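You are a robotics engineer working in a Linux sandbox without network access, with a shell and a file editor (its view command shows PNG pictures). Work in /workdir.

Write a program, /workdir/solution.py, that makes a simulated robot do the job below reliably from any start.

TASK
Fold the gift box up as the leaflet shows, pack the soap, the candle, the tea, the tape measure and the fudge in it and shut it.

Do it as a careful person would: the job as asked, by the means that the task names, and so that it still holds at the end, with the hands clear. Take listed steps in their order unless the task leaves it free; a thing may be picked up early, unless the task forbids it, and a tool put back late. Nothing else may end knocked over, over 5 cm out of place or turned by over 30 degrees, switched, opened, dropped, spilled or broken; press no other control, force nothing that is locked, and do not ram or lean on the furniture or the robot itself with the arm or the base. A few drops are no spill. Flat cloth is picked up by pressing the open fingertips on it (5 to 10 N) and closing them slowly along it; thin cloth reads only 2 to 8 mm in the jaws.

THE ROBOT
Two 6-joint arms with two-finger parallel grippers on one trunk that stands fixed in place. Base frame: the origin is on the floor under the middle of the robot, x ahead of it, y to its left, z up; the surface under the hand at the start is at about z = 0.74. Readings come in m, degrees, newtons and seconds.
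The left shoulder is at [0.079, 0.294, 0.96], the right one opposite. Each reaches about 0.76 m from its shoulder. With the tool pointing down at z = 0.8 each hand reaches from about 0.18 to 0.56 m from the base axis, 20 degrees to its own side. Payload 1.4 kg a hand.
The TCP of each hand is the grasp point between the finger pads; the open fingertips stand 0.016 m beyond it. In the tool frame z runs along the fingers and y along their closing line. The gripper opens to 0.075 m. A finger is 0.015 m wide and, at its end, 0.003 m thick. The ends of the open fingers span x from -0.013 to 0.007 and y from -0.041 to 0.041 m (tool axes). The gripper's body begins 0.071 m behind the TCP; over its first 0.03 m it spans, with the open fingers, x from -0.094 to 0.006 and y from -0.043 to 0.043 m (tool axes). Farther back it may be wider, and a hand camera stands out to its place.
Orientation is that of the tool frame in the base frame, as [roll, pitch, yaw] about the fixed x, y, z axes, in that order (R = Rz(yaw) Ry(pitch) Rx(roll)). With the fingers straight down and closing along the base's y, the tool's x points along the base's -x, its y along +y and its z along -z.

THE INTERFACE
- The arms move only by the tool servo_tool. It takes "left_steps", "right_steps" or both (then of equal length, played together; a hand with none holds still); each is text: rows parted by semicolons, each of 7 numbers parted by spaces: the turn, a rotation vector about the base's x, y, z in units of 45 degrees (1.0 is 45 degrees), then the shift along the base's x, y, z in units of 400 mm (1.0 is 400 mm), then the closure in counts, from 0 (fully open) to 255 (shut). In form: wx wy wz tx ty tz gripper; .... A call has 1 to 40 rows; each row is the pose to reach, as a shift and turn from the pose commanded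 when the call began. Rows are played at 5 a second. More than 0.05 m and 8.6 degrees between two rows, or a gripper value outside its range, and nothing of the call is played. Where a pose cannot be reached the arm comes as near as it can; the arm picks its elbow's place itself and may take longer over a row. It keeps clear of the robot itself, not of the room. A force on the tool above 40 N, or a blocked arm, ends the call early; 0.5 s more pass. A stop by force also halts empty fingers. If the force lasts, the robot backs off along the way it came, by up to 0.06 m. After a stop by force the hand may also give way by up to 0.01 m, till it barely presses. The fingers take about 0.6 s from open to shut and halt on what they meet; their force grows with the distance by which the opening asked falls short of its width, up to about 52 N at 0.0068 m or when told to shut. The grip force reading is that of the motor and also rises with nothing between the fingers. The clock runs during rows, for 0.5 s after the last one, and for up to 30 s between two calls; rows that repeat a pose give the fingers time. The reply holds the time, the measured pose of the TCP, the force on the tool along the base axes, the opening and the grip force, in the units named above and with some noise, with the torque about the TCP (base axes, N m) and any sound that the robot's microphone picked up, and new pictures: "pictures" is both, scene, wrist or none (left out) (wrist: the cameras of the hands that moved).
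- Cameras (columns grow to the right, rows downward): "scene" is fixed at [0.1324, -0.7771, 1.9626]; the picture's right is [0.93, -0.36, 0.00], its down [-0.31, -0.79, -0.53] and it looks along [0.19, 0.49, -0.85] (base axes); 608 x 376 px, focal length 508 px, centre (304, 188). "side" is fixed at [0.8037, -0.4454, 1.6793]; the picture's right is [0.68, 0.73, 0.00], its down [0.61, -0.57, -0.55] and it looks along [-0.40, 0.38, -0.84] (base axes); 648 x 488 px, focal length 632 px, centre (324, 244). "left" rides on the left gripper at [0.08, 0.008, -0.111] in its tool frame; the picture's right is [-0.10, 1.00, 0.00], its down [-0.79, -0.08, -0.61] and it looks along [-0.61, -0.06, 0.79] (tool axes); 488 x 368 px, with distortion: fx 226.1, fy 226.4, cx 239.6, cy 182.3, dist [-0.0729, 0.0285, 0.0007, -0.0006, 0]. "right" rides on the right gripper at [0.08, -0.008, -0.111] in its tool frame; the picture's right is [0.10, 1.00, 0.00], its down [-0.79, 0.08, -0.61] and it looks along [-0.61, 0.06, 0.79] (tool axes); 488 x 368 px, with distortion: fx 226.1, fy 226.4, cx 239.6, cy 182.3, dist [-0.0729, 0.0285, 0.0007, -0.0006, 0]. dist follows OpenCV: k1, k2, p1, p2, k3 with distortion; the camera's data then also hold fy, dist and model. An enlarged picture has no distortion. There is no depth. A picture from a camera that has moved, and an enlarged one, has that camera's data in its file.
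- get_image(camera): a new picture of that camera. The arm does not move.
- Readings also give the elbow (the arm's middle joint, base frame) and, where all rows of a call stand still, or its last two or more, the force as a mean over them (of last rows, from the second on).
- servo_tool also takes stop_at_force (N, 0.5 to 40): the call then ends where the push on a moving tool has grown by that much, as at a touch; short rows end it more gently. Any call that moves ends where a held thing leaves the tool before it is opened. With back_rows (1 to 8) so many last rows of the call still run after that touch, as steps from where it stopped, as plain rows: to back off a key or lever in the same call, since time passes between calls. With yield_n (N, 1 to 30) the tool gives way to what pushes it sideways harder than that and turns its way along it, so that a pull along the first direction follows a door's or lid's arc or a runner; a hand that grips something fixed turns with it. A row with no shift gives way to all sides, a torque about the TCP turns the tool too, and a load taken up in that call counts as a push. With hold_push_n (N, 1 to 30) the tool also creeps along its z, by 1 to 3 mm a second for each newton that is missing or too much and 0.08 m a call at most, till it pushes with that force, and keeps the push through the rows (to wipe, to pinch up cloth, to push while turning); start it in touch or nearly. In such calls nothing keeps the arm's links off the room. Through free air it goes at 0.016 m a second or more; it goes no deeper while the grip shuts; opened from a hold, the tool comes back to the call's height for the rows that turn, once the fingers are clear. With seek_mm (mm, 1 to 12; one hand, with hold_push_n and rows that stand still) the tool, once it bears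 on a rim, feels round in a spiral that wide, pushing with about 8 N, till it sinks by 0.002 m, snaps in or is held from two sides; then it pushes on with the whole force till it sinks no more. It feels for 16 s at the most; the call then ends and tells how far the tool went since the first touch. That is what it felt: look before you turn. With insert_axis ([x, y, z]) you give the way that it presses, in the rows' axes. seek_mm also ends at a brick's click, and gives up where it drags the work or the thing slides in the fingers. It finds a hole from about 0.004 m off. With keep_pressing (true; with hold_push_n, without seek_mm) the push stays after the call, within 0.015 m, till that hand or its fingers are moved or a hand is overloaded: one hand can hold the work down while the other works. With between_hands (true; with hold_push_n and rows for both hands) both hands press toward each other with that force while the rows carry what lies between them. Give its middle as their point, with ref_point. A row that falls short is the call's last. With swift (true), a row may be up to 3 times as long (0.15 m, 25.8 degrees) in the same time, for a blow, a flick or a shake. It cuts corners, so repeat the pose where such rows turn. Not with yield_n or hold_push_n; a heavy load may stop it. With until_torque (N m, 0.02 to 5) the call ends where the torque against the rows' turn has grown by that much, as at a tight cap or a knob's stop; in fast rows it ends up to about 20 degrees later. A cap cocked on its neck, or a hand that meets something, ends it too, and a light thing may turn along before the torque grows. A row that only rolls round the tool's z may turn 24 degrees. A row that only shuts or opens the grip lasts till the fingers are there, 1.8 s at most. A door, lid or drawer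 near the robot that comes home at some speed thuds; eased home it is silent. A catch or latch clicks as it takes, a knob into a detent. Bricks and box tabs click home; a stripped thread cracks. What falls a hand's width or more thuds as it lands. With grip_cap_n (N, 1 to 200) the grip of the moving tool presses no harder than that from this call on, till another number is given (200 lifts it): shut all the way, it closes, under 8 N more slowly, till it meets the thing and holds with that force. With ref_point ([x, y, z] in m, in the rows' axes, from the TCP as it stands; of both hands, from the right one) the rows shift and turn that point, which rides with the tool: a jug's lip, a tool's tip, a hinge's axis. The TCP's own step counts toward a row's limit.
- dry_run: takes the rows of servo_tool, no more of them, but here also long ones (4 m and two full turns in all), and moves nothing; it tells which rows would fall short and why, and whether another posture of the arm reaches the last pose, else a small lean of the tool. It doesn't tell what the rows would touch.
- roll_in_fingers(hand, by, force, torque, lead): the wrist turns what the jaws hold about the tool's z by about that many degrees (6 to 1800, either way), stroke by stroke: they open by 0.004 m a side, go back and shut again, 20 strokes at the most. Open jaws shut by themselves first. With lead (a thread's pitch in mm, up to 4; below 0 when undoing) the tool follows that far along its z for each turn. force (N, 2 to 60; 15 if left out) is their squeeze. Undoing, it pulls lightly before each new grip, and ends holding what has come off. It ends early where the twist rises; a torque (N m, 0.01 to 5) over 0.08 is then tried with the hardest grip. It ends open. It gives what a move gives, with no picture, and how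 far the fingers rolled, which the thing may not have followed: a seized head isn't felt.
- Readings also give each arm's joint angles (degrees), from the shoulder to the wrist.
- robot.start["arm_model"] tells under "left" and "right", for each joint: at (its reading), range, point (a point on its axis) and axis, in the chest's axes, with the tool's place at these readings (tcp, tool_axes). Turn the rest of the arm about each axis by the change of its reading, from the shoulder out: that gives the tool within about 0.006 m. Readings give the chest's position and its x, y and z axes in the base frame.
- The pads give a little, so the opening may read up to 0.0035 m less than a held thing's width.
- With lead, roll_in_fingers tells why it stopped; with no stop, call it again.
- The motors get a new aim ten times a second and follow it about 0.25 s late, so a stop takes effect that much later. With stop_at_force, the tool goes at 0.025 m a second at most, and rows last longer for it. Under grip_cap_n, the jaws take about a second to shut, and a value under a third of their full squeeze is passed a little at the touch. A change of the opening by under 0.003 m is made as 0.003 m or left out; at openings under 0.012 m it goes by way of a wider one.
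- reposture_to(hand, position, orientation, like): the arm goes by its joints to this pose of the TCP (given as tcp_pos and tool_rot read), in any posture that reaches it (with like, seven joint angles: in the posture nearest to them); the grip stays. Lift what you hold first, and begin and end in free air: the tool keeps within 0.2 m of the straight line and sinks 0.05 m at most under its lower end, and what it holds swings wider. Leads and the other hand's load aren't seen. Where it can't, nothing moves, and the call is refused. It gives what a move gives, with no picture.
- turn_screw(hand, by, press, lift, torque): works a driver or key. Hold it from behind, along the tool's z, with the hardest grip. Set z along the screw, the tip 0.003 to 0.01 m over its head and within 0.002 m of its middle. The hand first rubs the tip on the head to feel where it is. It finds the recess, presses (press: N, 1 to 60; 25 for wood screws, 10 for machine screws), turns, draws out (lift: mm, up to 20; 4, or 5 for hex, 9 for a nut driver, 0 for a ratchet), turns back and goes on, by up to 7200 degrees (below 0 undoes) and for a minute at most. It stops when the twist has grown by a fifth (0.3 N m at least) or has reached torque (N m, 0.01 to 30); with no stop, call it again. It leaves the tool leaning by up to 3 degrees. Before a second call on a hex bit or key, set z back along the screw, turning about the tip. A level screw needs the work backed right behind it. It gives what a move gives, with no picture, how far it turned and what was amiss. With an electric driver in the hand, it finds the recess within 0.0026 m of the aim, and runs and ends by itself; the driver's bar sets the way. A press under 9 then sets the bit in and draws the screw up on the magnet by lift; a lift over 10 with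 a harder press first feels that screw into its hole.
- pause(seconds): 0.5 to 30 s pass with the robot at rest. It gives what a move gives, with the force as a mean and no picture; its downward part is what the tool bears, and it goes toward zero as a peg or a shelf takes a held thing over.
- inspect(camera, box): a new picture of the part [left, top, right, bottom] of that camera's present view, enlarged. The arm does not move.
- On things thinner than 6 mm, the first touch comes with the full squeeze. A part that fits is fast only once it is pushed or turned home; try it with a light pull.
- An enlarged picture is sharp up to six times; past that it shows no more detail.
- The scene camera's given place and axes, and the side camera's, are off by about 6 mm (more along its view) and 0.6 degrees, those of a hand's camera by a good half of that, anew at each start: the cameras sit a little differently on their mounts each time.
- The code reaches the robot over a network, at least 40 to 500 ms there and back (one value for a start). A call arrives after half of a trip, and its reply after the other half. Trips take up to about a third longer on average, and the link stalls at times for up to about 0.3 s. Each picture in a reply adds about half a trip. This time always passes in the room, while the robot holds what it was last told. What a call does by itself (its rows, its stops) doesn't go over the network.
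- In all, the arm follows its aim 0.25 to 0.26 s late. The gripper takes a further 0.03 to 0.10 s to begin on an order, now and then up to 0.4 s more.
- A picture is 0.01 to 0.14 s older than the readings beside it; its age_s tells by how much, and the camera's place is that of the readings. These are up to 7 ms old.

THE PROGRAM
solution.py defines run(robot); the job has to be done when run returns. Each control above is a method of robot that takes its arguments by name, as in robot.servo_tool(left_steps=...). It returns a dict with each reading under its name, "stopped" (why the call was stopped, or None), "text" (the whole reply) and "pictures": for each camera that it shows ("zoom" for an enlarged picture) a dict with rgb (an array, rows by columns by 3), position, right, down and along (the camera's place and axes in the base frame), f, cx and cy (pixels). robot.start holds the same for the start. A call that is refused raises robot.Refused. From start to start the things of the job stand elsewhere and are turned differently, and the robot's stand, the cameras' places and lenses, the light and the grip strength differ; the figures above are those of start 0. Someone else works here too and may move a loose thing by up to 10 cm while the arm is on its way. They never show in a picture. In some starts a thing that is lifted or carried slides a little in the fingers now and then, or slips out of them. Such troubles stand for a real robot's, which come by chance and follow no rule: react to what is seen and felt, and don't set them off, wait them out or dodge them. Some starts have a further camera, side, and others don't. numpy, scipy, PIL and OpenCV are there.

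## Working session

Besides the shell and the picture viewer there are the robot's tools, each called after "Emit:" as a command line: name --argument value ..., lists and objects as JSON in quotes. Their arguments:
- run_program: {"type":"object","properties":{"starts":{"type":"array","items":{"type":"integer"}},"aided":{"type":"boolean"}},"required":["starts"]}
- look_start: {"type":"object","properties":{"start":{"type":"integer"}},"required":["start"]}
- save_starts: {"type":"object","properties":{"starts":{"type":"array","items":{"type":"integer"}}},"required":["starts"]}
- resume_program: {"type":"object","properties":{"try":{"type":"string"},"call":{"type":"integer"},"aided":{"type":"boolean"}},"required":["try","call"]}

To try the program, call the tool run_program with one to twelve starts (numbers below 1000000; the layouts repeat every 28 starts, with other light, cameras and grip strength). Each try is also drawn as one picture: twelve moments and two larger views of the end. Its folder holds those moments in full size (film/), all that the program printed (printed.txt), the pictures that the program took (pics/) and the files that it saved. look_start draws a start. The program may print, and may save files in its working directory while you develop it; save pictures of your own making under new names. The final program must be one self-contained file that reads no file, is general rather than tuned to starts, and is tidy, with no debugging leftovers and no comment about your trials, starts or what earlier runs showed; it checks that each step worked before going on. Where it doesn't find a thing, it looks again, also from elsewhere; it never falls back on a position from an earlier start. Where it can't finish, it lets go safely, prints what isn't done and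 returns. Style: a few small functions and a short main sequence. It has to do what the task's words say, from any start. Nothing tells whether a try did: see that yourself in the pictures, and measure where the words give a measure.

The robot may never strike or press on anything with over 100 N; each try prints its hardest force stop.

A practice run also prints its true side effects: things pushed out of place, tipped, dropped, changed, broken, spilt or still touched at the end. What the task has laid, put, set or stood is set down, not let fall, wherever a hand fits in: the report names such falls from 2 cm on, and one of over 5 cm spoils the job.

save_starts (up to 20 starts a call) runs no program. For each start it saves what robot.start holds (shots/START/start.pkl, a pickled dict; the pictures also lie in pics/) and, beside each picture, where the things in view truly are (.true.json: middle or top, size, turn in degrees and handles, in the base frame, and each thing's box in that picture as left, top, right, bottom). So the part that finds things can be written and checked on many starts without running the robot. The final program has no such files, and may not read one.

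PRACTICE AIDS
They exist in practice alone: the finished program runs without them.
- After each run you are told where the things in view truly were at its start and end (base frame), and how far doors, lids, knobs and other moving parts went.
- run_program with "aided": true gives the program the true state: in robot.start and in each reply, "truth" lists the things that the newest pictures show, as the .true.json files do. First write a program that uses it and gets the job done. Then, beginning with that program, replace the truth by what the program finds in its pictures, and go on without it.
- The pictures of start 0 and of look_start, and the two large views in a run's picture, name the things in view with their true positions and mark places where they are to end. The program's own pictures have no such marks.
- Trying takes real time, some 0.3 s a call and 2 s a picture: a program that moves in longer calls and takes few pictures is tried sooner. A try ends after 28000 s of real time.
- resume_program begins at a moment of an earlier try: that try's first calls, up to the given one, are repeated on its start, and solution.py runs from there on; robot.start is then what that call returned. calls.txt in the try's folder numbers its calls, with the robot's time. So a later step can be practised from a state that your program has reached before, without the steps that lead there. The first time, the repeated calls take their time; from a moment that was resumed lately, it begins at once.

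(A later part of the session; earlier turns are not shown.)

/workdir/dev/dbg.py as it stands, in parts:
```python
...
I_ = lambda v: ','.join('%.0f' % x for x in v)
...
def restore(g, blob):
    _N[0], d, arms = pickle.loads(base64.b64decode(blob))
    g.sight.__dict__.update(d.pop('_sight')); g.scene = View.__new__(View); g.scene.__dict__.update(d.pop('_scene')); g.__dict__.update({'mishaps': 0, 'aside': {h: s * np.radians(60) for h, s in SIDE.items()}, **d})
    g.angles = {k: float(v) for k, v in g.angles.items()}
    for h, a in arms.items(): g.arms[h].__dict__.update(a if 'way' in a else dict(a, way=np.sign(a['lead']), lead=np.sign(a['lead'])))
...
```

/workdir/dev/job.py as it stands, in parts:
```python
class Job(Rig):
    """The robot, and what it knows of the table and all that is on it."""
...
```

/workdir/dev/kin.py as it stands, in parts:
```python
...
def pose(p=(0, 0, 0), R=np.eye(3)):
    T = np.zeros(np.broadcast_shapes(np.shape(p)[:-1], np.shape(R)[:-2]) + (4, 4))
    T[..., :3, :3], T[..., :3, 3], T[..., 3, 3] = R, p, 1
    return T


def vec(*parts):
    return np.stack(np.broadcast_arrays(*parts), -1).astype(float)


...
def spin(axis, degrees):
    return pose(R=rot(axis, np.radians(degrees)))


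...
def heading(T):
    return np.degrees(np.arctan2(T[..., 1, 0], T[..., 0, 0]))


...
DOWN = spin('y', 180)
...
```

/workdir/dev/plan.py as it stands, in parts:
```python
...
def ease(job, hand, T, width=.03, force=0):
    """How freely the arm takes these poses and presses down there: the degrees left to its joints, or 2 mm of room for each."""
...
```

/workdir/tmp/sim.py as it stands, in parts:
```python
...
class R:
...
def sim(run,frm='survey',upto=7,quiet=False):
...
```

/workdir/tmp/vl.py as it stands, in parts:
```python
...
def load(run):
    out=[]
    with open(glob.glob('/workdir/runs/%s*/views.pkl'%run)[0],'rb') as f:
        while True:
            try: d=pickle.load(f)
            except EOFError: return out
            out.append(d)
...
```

View /workdir/runs/084_start33/film.png

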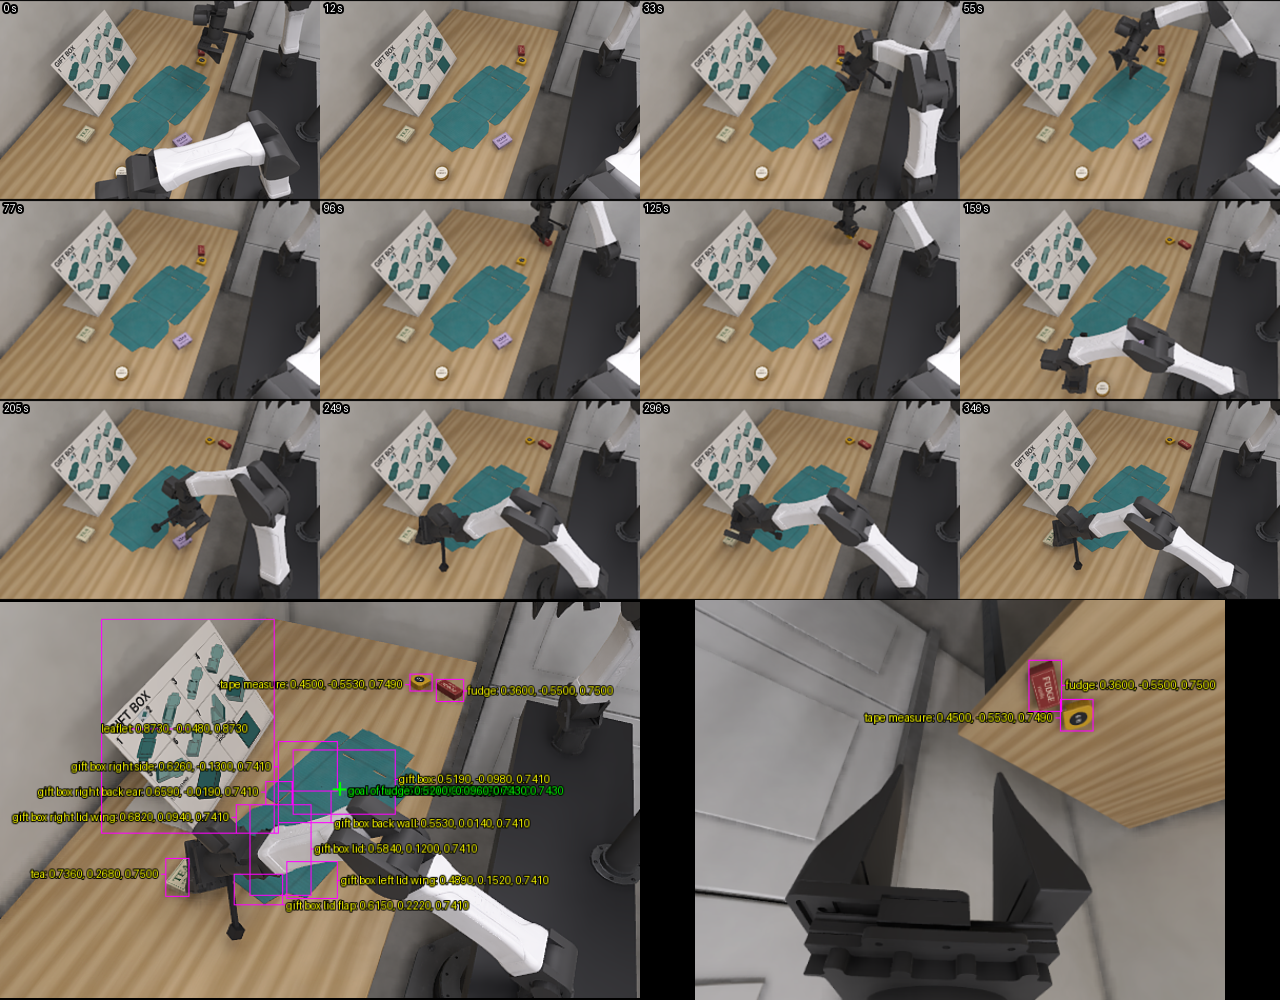

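```bash
cd /workdir; ls shots | tr '\n' ' '; cat tmp/vl.py | head -20; sed -n 60,149p dev/kin.py | grep -n "DOWN\|TIP\|SHOULDER" ; python3 - <<'EOF'
import json,glob,numpy as np
for s in sorted(int(x.split('/')[-1]) for x in glob.glob('/workdir/shots/*')):
    seen={}
    for f in glob.glob('/workdir/shots/%d/pics/*.true.json'%s):
        d=json.load(open(f)); d=d if isinstance(d,list) else d.get('things',d)
        for t in d:
            if t['name'] in('soap','tea','fudge','candle','tape measure'): seen[t['name']]=t
    out=[]
    for n,t in seen.items():
        c=np.array(t['centre']); sh=np.array([.079,.294*np.sign(c[1])]); d=c[:2]-sh; r=np.hypot(*d)
        if r>.62: out.append('%s r=%.3f rel=%.0f (%.2f,%.2f)'%(n,r,(t['yaw']-np.degrees(np.arctan2(d[1],d[0]))+90)%180-90,c[0],c[1]))
    if out: print(s,len(seen),out)
EOF
```

```text
0 1 10 11 12 13 14 15 16 17 18 19 2 20 21 22 23 24 25 26 27 3 4 5 6 7 8 9 import sys, pickle, time, glob
_src = ''.join(open('/workdir/' + p).read() for p in open('/workdir/parts.txt').read().split() if p != 'tmp/e.py').replace("open('out.txt', 'w')", "sys.stdout")
exec(compile(_src, 'solution', 'exec'))
def load(run):
    out=[]
    with open(glob.glob('/workdir/runs/%s*/views.pkl'%run)[0],'rb') as f:
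        while True:
            try: d=pickle.load(f)
            except EOFError: return out
            out.append(d)
def mkview(d): return View(d['camera'],dict(d['shot'],rgb=cv2.imdecode(d['png'],1)),d['gains'],d['q'])
def mksight(d):
    S=Sight.__new__(Sight); S.x,S.P,S.mounts=d['x'].copy(),d['P'].copy(),d['mounts']; return S
def draw(sight, view, x=None, k=2, size=(780,588)):
    x=view.x if x is None else x
    im=cv2.resize(np.clip(255*(view.rgb*(1.2,1,.73)/220).clip(0,1)**.8,0,255).astype(np.uint8),None,fx=k,fy=k,interpolation=cv2.INTER_CUBIC)
    m,_=sight.in_view(view,x); uv=sight.edges(view,x,m)[0]
    fits,bad=getattr(view,'fits',()),getattr(view,'belied',())
    for i,p in zip(m,uv): cv2.circle(im,tuple(int(round(v)) for v in ((p+.5)*k-.5)*8),12,(0,255,0) if i in fits else (255,0,0) if i in bad else (255,255,0),-1,cv2.LINE_AA,3)
    return cv2.resize(im,size,interpolation=cv2.INTER_AREA)
30:SHOULDER = {hand: np.array([.06, .3 * side, .96]) for hand, side in SIDE.items()}
33:DOWN = spin('y', 180)
34:FLANGE = shift(-.044, 0, -.1663) @ DOWN
35:TIP = shift(.001, 0, .015)
47:        T = T @ pose(offset or SHOULDER[hand], rot(axis, q[..., i]))
59:    tip = (F[-1] @ FLANGE @ TIP)[..., :3, 3]
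67:    x, y, z = np.moveaxis(W[..., :3, 3] - SHOULDER[hand], -1, 0)
2 5 ['fudge r=0.645 rel=-69 (0.72,-0.33)']
5 5 ['tea r=0.694 rel=88 (0.77,0.26)']
6 5 ['tea r=0.675 rel=35 (0.75,0.34)']
10 5 ['fudge r=0.657 rel=-19 (0.74,-0.31)']
25 5 ['fudge r=0.634 rel=-68 (0.69,-0.45)']
```

```bash
cd /workdir; cat > tmp/far2.py <<'EOF'
exec(open('/workdir/tmp/sim.py').read().split("def sim(")[0])
r=R(); G=g=Job(r); restore(g,base64.b64encode(open('/workdir/runs/084_start33/cp_survey.pkl','rb').read()))
print({k:(I_(T[:2,3]*1000),round(heading(T))) for k,T in g.things.items()}, g.arms['left'].stand[:3,3])
g.things={}
for z in (.008,.02):
  for roll in (0,20,40,60,90,120,150,180):
    lean,x=(a.ravel() for a in np.meshgrid(np.arange(20,72,2),np.arange(.66,.85,.004)))
    T=pose(vec(x,.27,z))@spin('y',-lean)@spin('z',roll)@DOWN
    for m in (0,3):
        s=ease(g,'left',T,.04); ok=s>m
        k=np.argmax(x*ok)
        print('z',z,'roll',roll,'margin',m,'x %.3f lean %d'%(x[k],lean[k]) if ok.any() else None,'yz %.2f'%T[k,2,1],end=' | ')
    print()
EOF
python3 tmp/far2.py
```

```text
{'tape measure': ('442,-366', 172), 'candle': ('558,355', 34), 'fudge': ('468,-453', -72), 'tea': ('775,257', 84), 'soap': ('389,140', -123)} [ 0.0117  0.0027 -0.7422]
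z 0.008 roll 0 margin 0 x 0.748 lean 48 yz 0.00 | z 0.008 roll 0 margin 3 x 0.748 lean 48 yz 0.00 | 
z 0.008 roll 20 margin 0 x 0.752 lean 48 yz -0.25 | z 0.008 roll 20 margin 3 x 0.748 lean 48 yz -0.25 | 
z 0.008 roll 40 margin 0 x 0.756 lean 48 yz -0.48 | z 0.008 roll 40 margin 3 x 0.752 lean 48 yz -0.48 | 
z 0.008 roll 60 margin 0 x 0.736 lean 40 yz -0.56 | z 0.008 roll 60 margin 3 x 0.736 lean 40 yz -0.56 | 
z 0.008 roll 90 margin 0 x 0.752 lean 40 yz -0.64 | z 0.008 roll 90 margin 3 x 0.752 lean 40 yz -0.64 | 
z 0.008 roll 120 margin 0 None yz -0.30 | z 0.008 roll 120 margin 3 None yz -0.30 | 
z 0.008 roll 150 margin 0 None yz -0.17 | z 0.008 roll 150 margin 3 None yz -0.17 | 
z 0.008 roll 180 margin 0 None yz -0.00 | z 0.008 roll 180 margin 3 None yz -0.00 | 
z 0.02 roll 0 margin 0 x 0.764 lean 52 yz 0.00 | z 0.02 roll 0 margin 3 x 0.760 lean 52 yz 0.00 | 
z 0.02 roll 20 margin 0 x 0.764 lean 52 yz -0.27 | z 0.02 roll 20 margin 3 x 0.764 lean 52 yz -0.27 | 
z 0.02 roll 40 margin 0 x 0.780 lean 56 yz -0.53 | z 0.02 roll 40 margin 3 x 0.780 lean 56 yz -0.53 | 
z 0.02 roll 60 margin 0 x 0.796 lean 60 yz -0.75 | z 0.02 roll 60 margin 3 x 0.796 lean 60 yz -0.75 | 
z 0.02 roll 90 margin 0 x 0.800 lean 58 yz -0.85 | z 0.02 roll 90 margin 3 x 0.800 lean 58 yz -0.85 | 
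z 0.02 roll 120 margin 0 None yz -0.30 | z 0.02 roll 120 margin 3 None yz -0.30 | 
z 0.02 roll 150 margin 0 None yz -0.17 | z 0.02 roll 150 margin 3 None yz -0.17 | 
z 0.02 roll 180 margin 0 None yz -0.00 | z 0.02 roll 180 margin 3 None yz -0.00 | 
```

```bash
cd /workdir; cat dev/sight.py dev/view.py
```

```text
# ---------------------------------------------------------------- fitting the box, and the robot's own errors, to pictures

NAMES = list(PANELS)
STAND, SCENE, BOX, ANGLES, WOBBLE = slice(0, 3), slice(27, 33), slice(33, 36), slice(36, 36 + len(NAMES)), slice(-6, None)
OFFSET = {'left': slice(3, 9), 'right': slice(15, 21)}
MOUNT = {'left': slice(9, 15), 'right': slice(21, 27)}
SPREAD = np.r_[.015, .02, .02, ([.02, .02, .02, .04, .04, .04] + [.003, .003, .006] + [.007] * 3) * 2, [.015] * 3, [.015] * 3,
               .02, .02, 3, [.01] * len(NAMES), [.002] * 6]
RANGE = {'FW': 110, 'IW': 93, 'BW': 110, 'LID': 110}


def blank_map():
    """Which panel covers each half millimetre of the flat blank, counted from 1."""
    image = np.zeros((1400, 700), np.uint8)
    for k, name in enumerate(NAMES):
        cv2.fillPoly(image, [np.int32(np.round((np.array(PANELS[name][3]) + (175, 250)) * 2))], k + 1)
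    return image


BLANK = blank_map()


def panel_at(P):
    i, j = (np.clip(np.round((P[..., k] + low) * 2000), 0, size - 1).astype(int) for k, low, size in ((1, .25, 1400), (0, .175, 700)))
    return BLANK[i, j].astype(int) - 1


def edge_marks(step=.005):
    """Points on the panels' edges: panel, place and direction in its frame, and whether the card is cut there."""
    marks = []
    for k, name in enumerate(NAMES):
        for a, b in zip(SHAPES[name], np.roll(SHAPES[name], -1, 0)):
            n, along = int(norm(b - a) / step), (b - a) / norm(b - a)
            for p in a + np.outer((np.arange(n) + .5) / max(n, 1), b - a):
                marks.append((k, p, along, panel_at(apply(HINGES[name], p + .001 * np.cross(along, (0, 0, 1)))) < 0))
    return [np.array(part) for part in zip(*marks)]


MARK_PANEL, MARK_PLACE, MARK_ALONG, MARK_CUT = edge_marks()
OUTLINES = [along_edges(shape, .03) for shape in SHAPES.values()]
THICK, CUTW, PRIOR = 3, 10, 40


def family(name):
    return [name] + [child for other in NAMES if PANELS[other][0] == name for child in family(other)]


def stand_pose(x):
    return shift(.3, 0, x[..., 0]) @ pose(R=rot('x', x[..., 1]) @ rot('y', x[..., 2])) @ shift(-.3, 0, -.74)


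def panel_poses(x):
    angles = dict(zip(NAMES, np.moveaxis(x[..., ANGLES], -1, 0)))
    frames = folded({**angles, 'WT': angles['IW']})
    return planar(*np.moveaxis(x[..., BOX], -1, 0))[..., None, :, :] @ np.stack(np.broadcast_arrays(*frames.values()), -3)


class Sight:
    """A Kalman filter on the errors of the arms and cameras, the box's place and the angles of its creases."""

    def __init__(self, start):
        self.x, self.P = np.zeros(len(SPREAD)), np.diag(SPREAD ** 2)
        self.mounts = {hand: inv(fk(hand, joints(hand, start))) @ camera_pose(start['pictures'][hand]) for hand in SIDE}

    def loosen(self, part, spread):
        self.P[part, part] += np.diag(np.broadcast_to(spread, self.x[part].shape) ** 2)

    def camera(self, view, x=None):
        x = self.x if x is None else x
        if view.camera == 'scene':
            at = pose(view.given[:3, 3] - (0, 0, .74))
            return at @ twist(x[..., SCENE] + x[..., WOBBLE] * (1, 1, 1, .3, .3, .3)) @ pose(R=view.given[:3, :3])
        q = view.q + x[..., OFFSET[view.camera]] + x[..., WOBBLE]
        return stand_pose(x) @ fk(view.camera, q) @ self.mounts[view.camera] @ twist(x[..., MOUNT[view.camera]])

    def edges(self, view, x, marks, face=None):
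        """Where the marks show on the faces that look at the camera, the outward direction there, and which faces those are."""
        C, F = self.camera(view, x), panel_poses(x)
        if face is None:
            face = np.sign(((C[..., None, :3, 3] - F[..., :3, 3]) * F[..., :3, 2]).sum(-1))[..., MARK_PANEL[marks]]
        F = F[..., MARK_PANEL[marks], :3, :]
        P, along = F[..., 3] + face[..., None] * CARD / 2 * F[..., 2], 0
        for k in (0, 1):
            P, along = P + F[..., k] * MARK_PLACE[marks, k, None], along + F[..., k] * MARK_ALONG[marks, k, None]
        uv = view.project(C, P)
        way = view.project(C, P + .001 * along) - uv
        return uv, way[..., ::-1] * (-1, 1) * (face / (norm(way) + 1e-9))[..., None], face

    def first_hit(self, view, x, uv):
        """The panel that is seen at each pixel, or -1."""
        C, F = self.camera(view, x), panel_poses(x)
        eye, rays = apply(inv(F), C[:3, 3])[:, None], view.rays(C, uv) @ F[:, :3, :3]
        depth = (np.sign(eye[..., 2]) * CARD / 2 - eye[..., 2]) / (rays[..., 2] + 1e-12)
        hits = panel_at(apply(np.array(list(HINGES.values())), eye + depth[..., None] * rays)) == np.arange(len(F))[:, None]
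        return np.where((hits & (depth > 0)).any(0), np.where(hits & (depth > 0), depth, 9).argmin(0), -1)

    def in_view(self, view, x, without=()):
        """The marks where teal should be seen to end, and whether the table or only the card's cut edge lies beyond."""
        marks = np.flatnonzero(~np.isin(MARK_PANEL, [NAMES.index(name) for name in without]))
        uv, out, face = self.edges(view, x, marks)
        cut = ((self.edges(view, x, marks, -face)[0] - uv) * out).sum(-1) * MARK_CUT[marks]
        free = self.first_hit(view, x, uv + 3 * out) < 0
        keep = (self.first_hit(view, x, uv - 1.5 * out) == MARK_PANEL[marks]) & (free | (cut > 1.2))
        keep &= ((uv > 4) & (uv < view.size - 5)).all(-1)
        return marks[keep], free[keep]

    def absorb(self, view, without=()):
        """Move the estimate till the marks lie on the picture's edges. Counts for each panel the marks that fit and those belied."""
        self.x[WOBBLE] = self.P[WOBBLE] = self.P[:, WOBBLE] = 0
        self.loosen(WOBBLE, SPREAD[WOBBLE])
        x, steps, known = self.x, np.sqrt(self.P.diagonal()) * 1e-3, np.linalg.inv(self.P)
        for shrink in (1, .7, .5, .3, .2, .1, .05, 0):
            marks, free = self.in_view(view, x, without)
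            uv, out, face = self.edges(view, x, marks)
            H = ((self.edges(view, x + np.diag(steps), marks, face)[0] - uv) * out).sum(-1).T / steps
            reach = np.minimum(2 * np.sqrt((H @ self.P * H).sum(1)), 40) * shrink + 1.5
            miss, found = edge_near(view, uv, out, reach)
            step = 0 * x
            for _ in range(4):
                weight = found / (1.2 + reach / 1.5) ** 2 / (1 + ((miss - H @ step) / (.4 + reach / 4)) ** 2)
                P = np.linalg.inv(known + H.T * weight @ H)
                step = self.x - x + P @ (H.T @ (weight * (miss + H @ (x - self.x))))
            x = x + step
        self.x, self.P = x, P
        fits = found & (abs(miss - H @ step) < 1.3)
        belied = ~fits & ((sample(view.warm, uv - 3 * out) > .7) | (free & (sample(view.teal, uv + 3 * out) > .7)))
        view.x, view.fits, view.belied = x, marks[fits], marks[belied]
        return np.array([np.bincount(MARK_PANEL[marks[which]], minlength=len(NAMES)) for which in (fits, belied)])

    def absorb_tips(self, views):
        """Learn how a hand's camera sits from where it shows the open fingertips."""
        def shown(x):
            return views[0].project(self.mounts[views[0].camera] @ twist(x[..., MOUNT[views[0].camera]]), [(.005, y, .016) for y in (-.0395, .0395)])
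        image, uv = np.median([view.green for view in views], 0), shown(self.x)
        miss = ([tip_near(image, p) for p in uv] - uv).ravel()
        H = (shown(self.x + 1e-6 * np.eye(len(self.x))) - uv).reshape(-1, 4).T / 1e-6
        trust = np.linalg.inv(H @ self.P @ H.T + .16 * np.eye(4))
        log('  tips', miss, miss @ trust @ miss)
        if miss @ trust @ miss < 40:
            gain = self.P @ H.T @ trust
            self.x, self.P = self.x + gain @ miss, self.P - gain @ H @ self.P

    def mismatch(self, view, X, names):
        """For each state, the pixels that belie it: teal beside the card, wood on a face, and plain teal on the cut edges of these panels."""
        C, F = self.camera(view, view.x), panel_poses(X)
        outlines = [np.int32(8 * view.project(C, apply(F[:, k, None] @ shift(z=np.array([-.5, .5]) * CARD), P))) for k, P in enumerate(OUTLINES)]
        middles = np.array([apply(F[:, k], P.mean(0)) for k, P in enumerate(OUTLINES)])
        order = np.argsort(-norm(middles - C[:3, 3]) - (middles[..., 2] < .006), 0).T
        marks = np.flatnonzero(MARK_CUT & np.isin(MARK_PANEL, [NAMES.index(name) for name in names]))
        uv, out, face = self.edges(view, X, marks)
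        across = self.edges(view, X, marks, -face)[0] - uv
        plain = sample(cv2.erode(view.teal, np.ones((5, 5))), uv + across / 2) * ((across * out).sum(-1) > 2)
        counts = []
        for i in range(len(X)):
            image = np.zeros(view.teal.shape, np.uint8)
            for k in order[i].tolist():
                cv2.fillPoly(image, outlines[k][i, :1], 255, shift=3)
                cv2.polylines(image, outlines[k][i], True, k + 1, THICK, shift=3)
            shown = image[tuple(np.int32(uv[i] + .5).clip(0, view.size - 1).T[::-1])] == MARK_PANEL[marks] + 1
            counts.append(np.vdot(view.teal, image == 0) + np.vdot(view.warm, image == 255) + CUTW * plain[i, shown].sum())
        return np.array(counts)

    def scan(self, views, name, before):
        """Set a crease to the angle that the pictures belie least, between the one it had before and the one expected."""
        k = ANGLES.start + NAMES.index(name)
        expected, step = self.expected[k], 1 if name in ('IW', 'BW', 'LID') else 2
        angles = expected + np.arange(min(before - expected, 0) // step * step - 12 * step, max(before - expected, 0) + 12.1 * step, step)
        angles = angles[angles > (-35 if name[-1] == 'E' else -2 * step)]
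        cost = PRIOR * np.log1p(((angles - expected) / (2.5 * step)) ** 2)
        for view in views:
            X = np.tile(view.x, (len(angles), 1))
            X[:, ANGLES], X[:, k] = self.x[ANGLES], angles
            cost += self.mismatch(view, X, family(name))
        self.x[k] = angles[cost.argmin()]

    def expect(self, box, angles, slid):
        """Start from this guess at the box. What is known of the robot stays as it is."""
        self.x[BOX] = *box[:2, 3], heading(box)
        self.x[ANGLES] = [(angles['WT'] + angles['IW']) / 2 if name == 'IW' else angles[name] for name in NAMES]
        self.P, self.expected = np.diag(SPREAD ** 2) * 1e-4, self.x.copy()
        self.loosen(BOX, (slid, slid, 250 * slid))
        self.loosen(ANGLES, [0 if name in ('base', 'WT') else 2 if name in RANGE else 4 for name in NAMES])

    def follow(self, views, turned):
        """Fit the box by the panels that were left alone, find the turned ones, given with their former angles, and fit it all together."""
        P = self.P.copy()
        for view in views:
            self.absorb(view, [part for name in turned for part in family(name)])
        P[BOX, BOX] = np.diag([.003, .003, 1]) ** 2
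        for _ in range(3):
            for name in [*turned, *turned][:2 * len(turned) - 1]:
                self.scan(views, name, turned[name])
            self.P = P.copy()
            fits, belied = self.counts = sum(self.absorb(view) for view in views)
            turned = {name: angle for name, angle, good, bad in zip(NAMES, self.x[ANGLES], fits, belied) if bad > 4 + good / 3 and name not in ('base', 'WT')}
            if not turned:
                break
        return fits.sum(), belied.sum()


def edge_near(view, uv, out, reach):
    """How far outward of each point teal gives way to wood or a cut edge, and whether it does within reach."""
    s = np.arange(-np.ceil(1.5 * reach.max(initial=1)) - 5, np.ceil(1.5 * reach.max(initial=1)) + 5.1, .5)
    teal, yellow, green = np.moveaxis(sample(view.maps, uv[:, None] + s[:, None] * out[:, None]), -1, 0)

    def at(values, d):
        return values[:, 10 + d:len(s) - 10 + d]
    light = at(green, -4) + 10
    drop = (at(teal, -2) - at(teal, 2)) / light
    real = (at(teal, -4) > .3 * light) & (np.max([at(yellow, d) for d in (2, 4, 6, 9)], 0) > .1 * light) & (at(green, 10) > 0)
    peak = real & (drop > .12) & (drop >= np.roll(drop, 1, 1)) & (drop >= np.roll(drop, -1, 1))
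    s = s[10:-10]
    worth = np.where(peak & (abs(s) <= 1.5 * reach[:, None]), np.minimum(drop, .35) * np.exp(-(s / reach[:, None]) ** 2), 0)
    k, rows = worth.argmax(1).clip(1, len(s) - 2), np.arange(len(uv))
    a, b, c = (drop[rows, k + d] for d in (-1, 0, 1))
    return s[k] + .25 * np.clip((a - c) / np.minimum(a - 2 * b + c, -1e-6), -1, 1), worth.max(1, initial=0) > 0


def tip_near(image, uv):
    """The top of the dark wedge near a pixel."""
    X, Y = np.meshgrid(uv[0] + np.arange(-14, 14, .2), uv[1] + np.arange(-12, 20, .2))
    patch = sample(image, vec(X, Y))
    parts = cv2.connectedComponents(np.uint8(patch < (np.percentile(patch[-25:], 8) + np.median(patch[:50])) / 2))[1]
    finger = parts == parts[-1, patch[-1].argmin()]
    top = finger.any(1).argmax()
    return X[top:top + 10][finger[top:top + 10]].mean(), Y[top, 0]


# ---------------------------------------------------------------- pictures


def white_balance(rgb):
    """Gains that make the table's wood come out grey."""
    smooth = cv2.blur(rgb.astype(np.float32), (7, 7)) + 1
    ratio = (smooth / smooth[..., 1:2]).reshape(-1, 3)
    wood = (ratio[:, 2] < .82 * np.percentile(ratio[:, 2], 85)) & (smooth[..., 1].ravel() > 50)
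    return 1 / np.median(ratio[wood], 0)


def ramp(value, low, high):
    return np.clip((value - low) / (high - low), 0, 1)


def camera_pose(picture):
    return pose(picture['position'], Rotation.from_matrix(np.transpose([picture[k] for k in ('right', 'down', 'along')])).as_matrix())


class View:
    """A picture with its colours sorted: how teal, how wood-coloured and how bright each pixel is."""

    def __init__(self, camera, picture, gains, q=None):
        self.camera, self.q, self.given, self.size = camera, q, camera_pose(picture), np.array(picture['rgb'].shape[1::-1])
        self.lens = np.array([[picture['f'], 0, picture['cx']], [0, picture.get('fy', picture['f']), picture['cy']], [0, 0, 1]])
        self.dist = np.array(picture.get('dist', np.zeros(5)), float)
        self.rgb = cv2.GaussianBlur(picture['rgb'].astype(np.float32) * gains, (0, 0), .7) + 2
        r, g, b = cv2.split(self.rgb)
        self.redness, self.blueness, self.green = np.log(r / g), np.log(b / g), g
        self.maps = cv2.merge([g - r, 1.38 * g - b, g])
        self.teal = ramp((g - r) / (g + 10), .25, .4)
        self.warm = ramp((1.38 * g - b) / (g + 60), .08, .16)

    def like(self, redness, blueness, red_spread, blue_spread):
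        return ramp(np.hypot((self.redness - redness) / red_spread, (self.blueness - blueness) / blue_spread), 1.2, .8).astype(np.float32)

    def showing(self, thing):
        """How much each pixel has the colour of a thing's top."""
        wood = self.green[self.like(0, 0, .1, .13) > .5]
        bright = ramp(self.green / np.median(wood), thing.bright - .25, thing.bright) if len(wood) else 1
        return cv2.GaussianBlur(cv2.morphologyEx(self.like(*thing.colour) * bright, cv2.MORPH_CLOSE, np.ones((3, 3))), (0, 0), .8)

    def project(self, C, P):
        x, y, z = np.moveaxis(apply(inv(C), P), -1, 0)
        x, y = (v / np.maximum(z, np.hypot(x, y) / 9 + 1e-6) for v in (x, y))
        k1, k2, p1, p2, _ = self.dist
        r = np.minimum(x * x + y * y, 2.5)
        k = 1 + r * (k1 + r * k2)
        return vec(x * k + 2 * p1 * x * y + p2 * (r + 2 * x * x), y * k + 2 * p2 * x * y + p1 * (r + 2 * y * y)) * self.lens.diagonal()[:2] + self.lens[:2, 2]

    def rays(self, C, uv):
        xy = cv2.undistortPoints(np.float64(uv).reshape(-1, 1, 2), self.lens, self.dist)[:, 0]
        return np.c_[xy, np.ones(len(xy))] @ C[:3, :3].T


def sample(image, uv):
    """The image's values at these pixel positions; 0 outside it."""
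    flat = np.zeros((1 + uv[..., 0].size // 1024, 1024, 2), np.float32)
    flat.reshape(-1, 2)[:uv[..., 0].size] = uv.reshape(-1, 2)
    values = cv2.remap(image, flat, None, cv2.INTER_LINEAR)
    return values.reshape((-1,) + image.shape[2:])[:uv[..., 0].size].reshape(uv.shape[:-1] + image.shape[2:])
```

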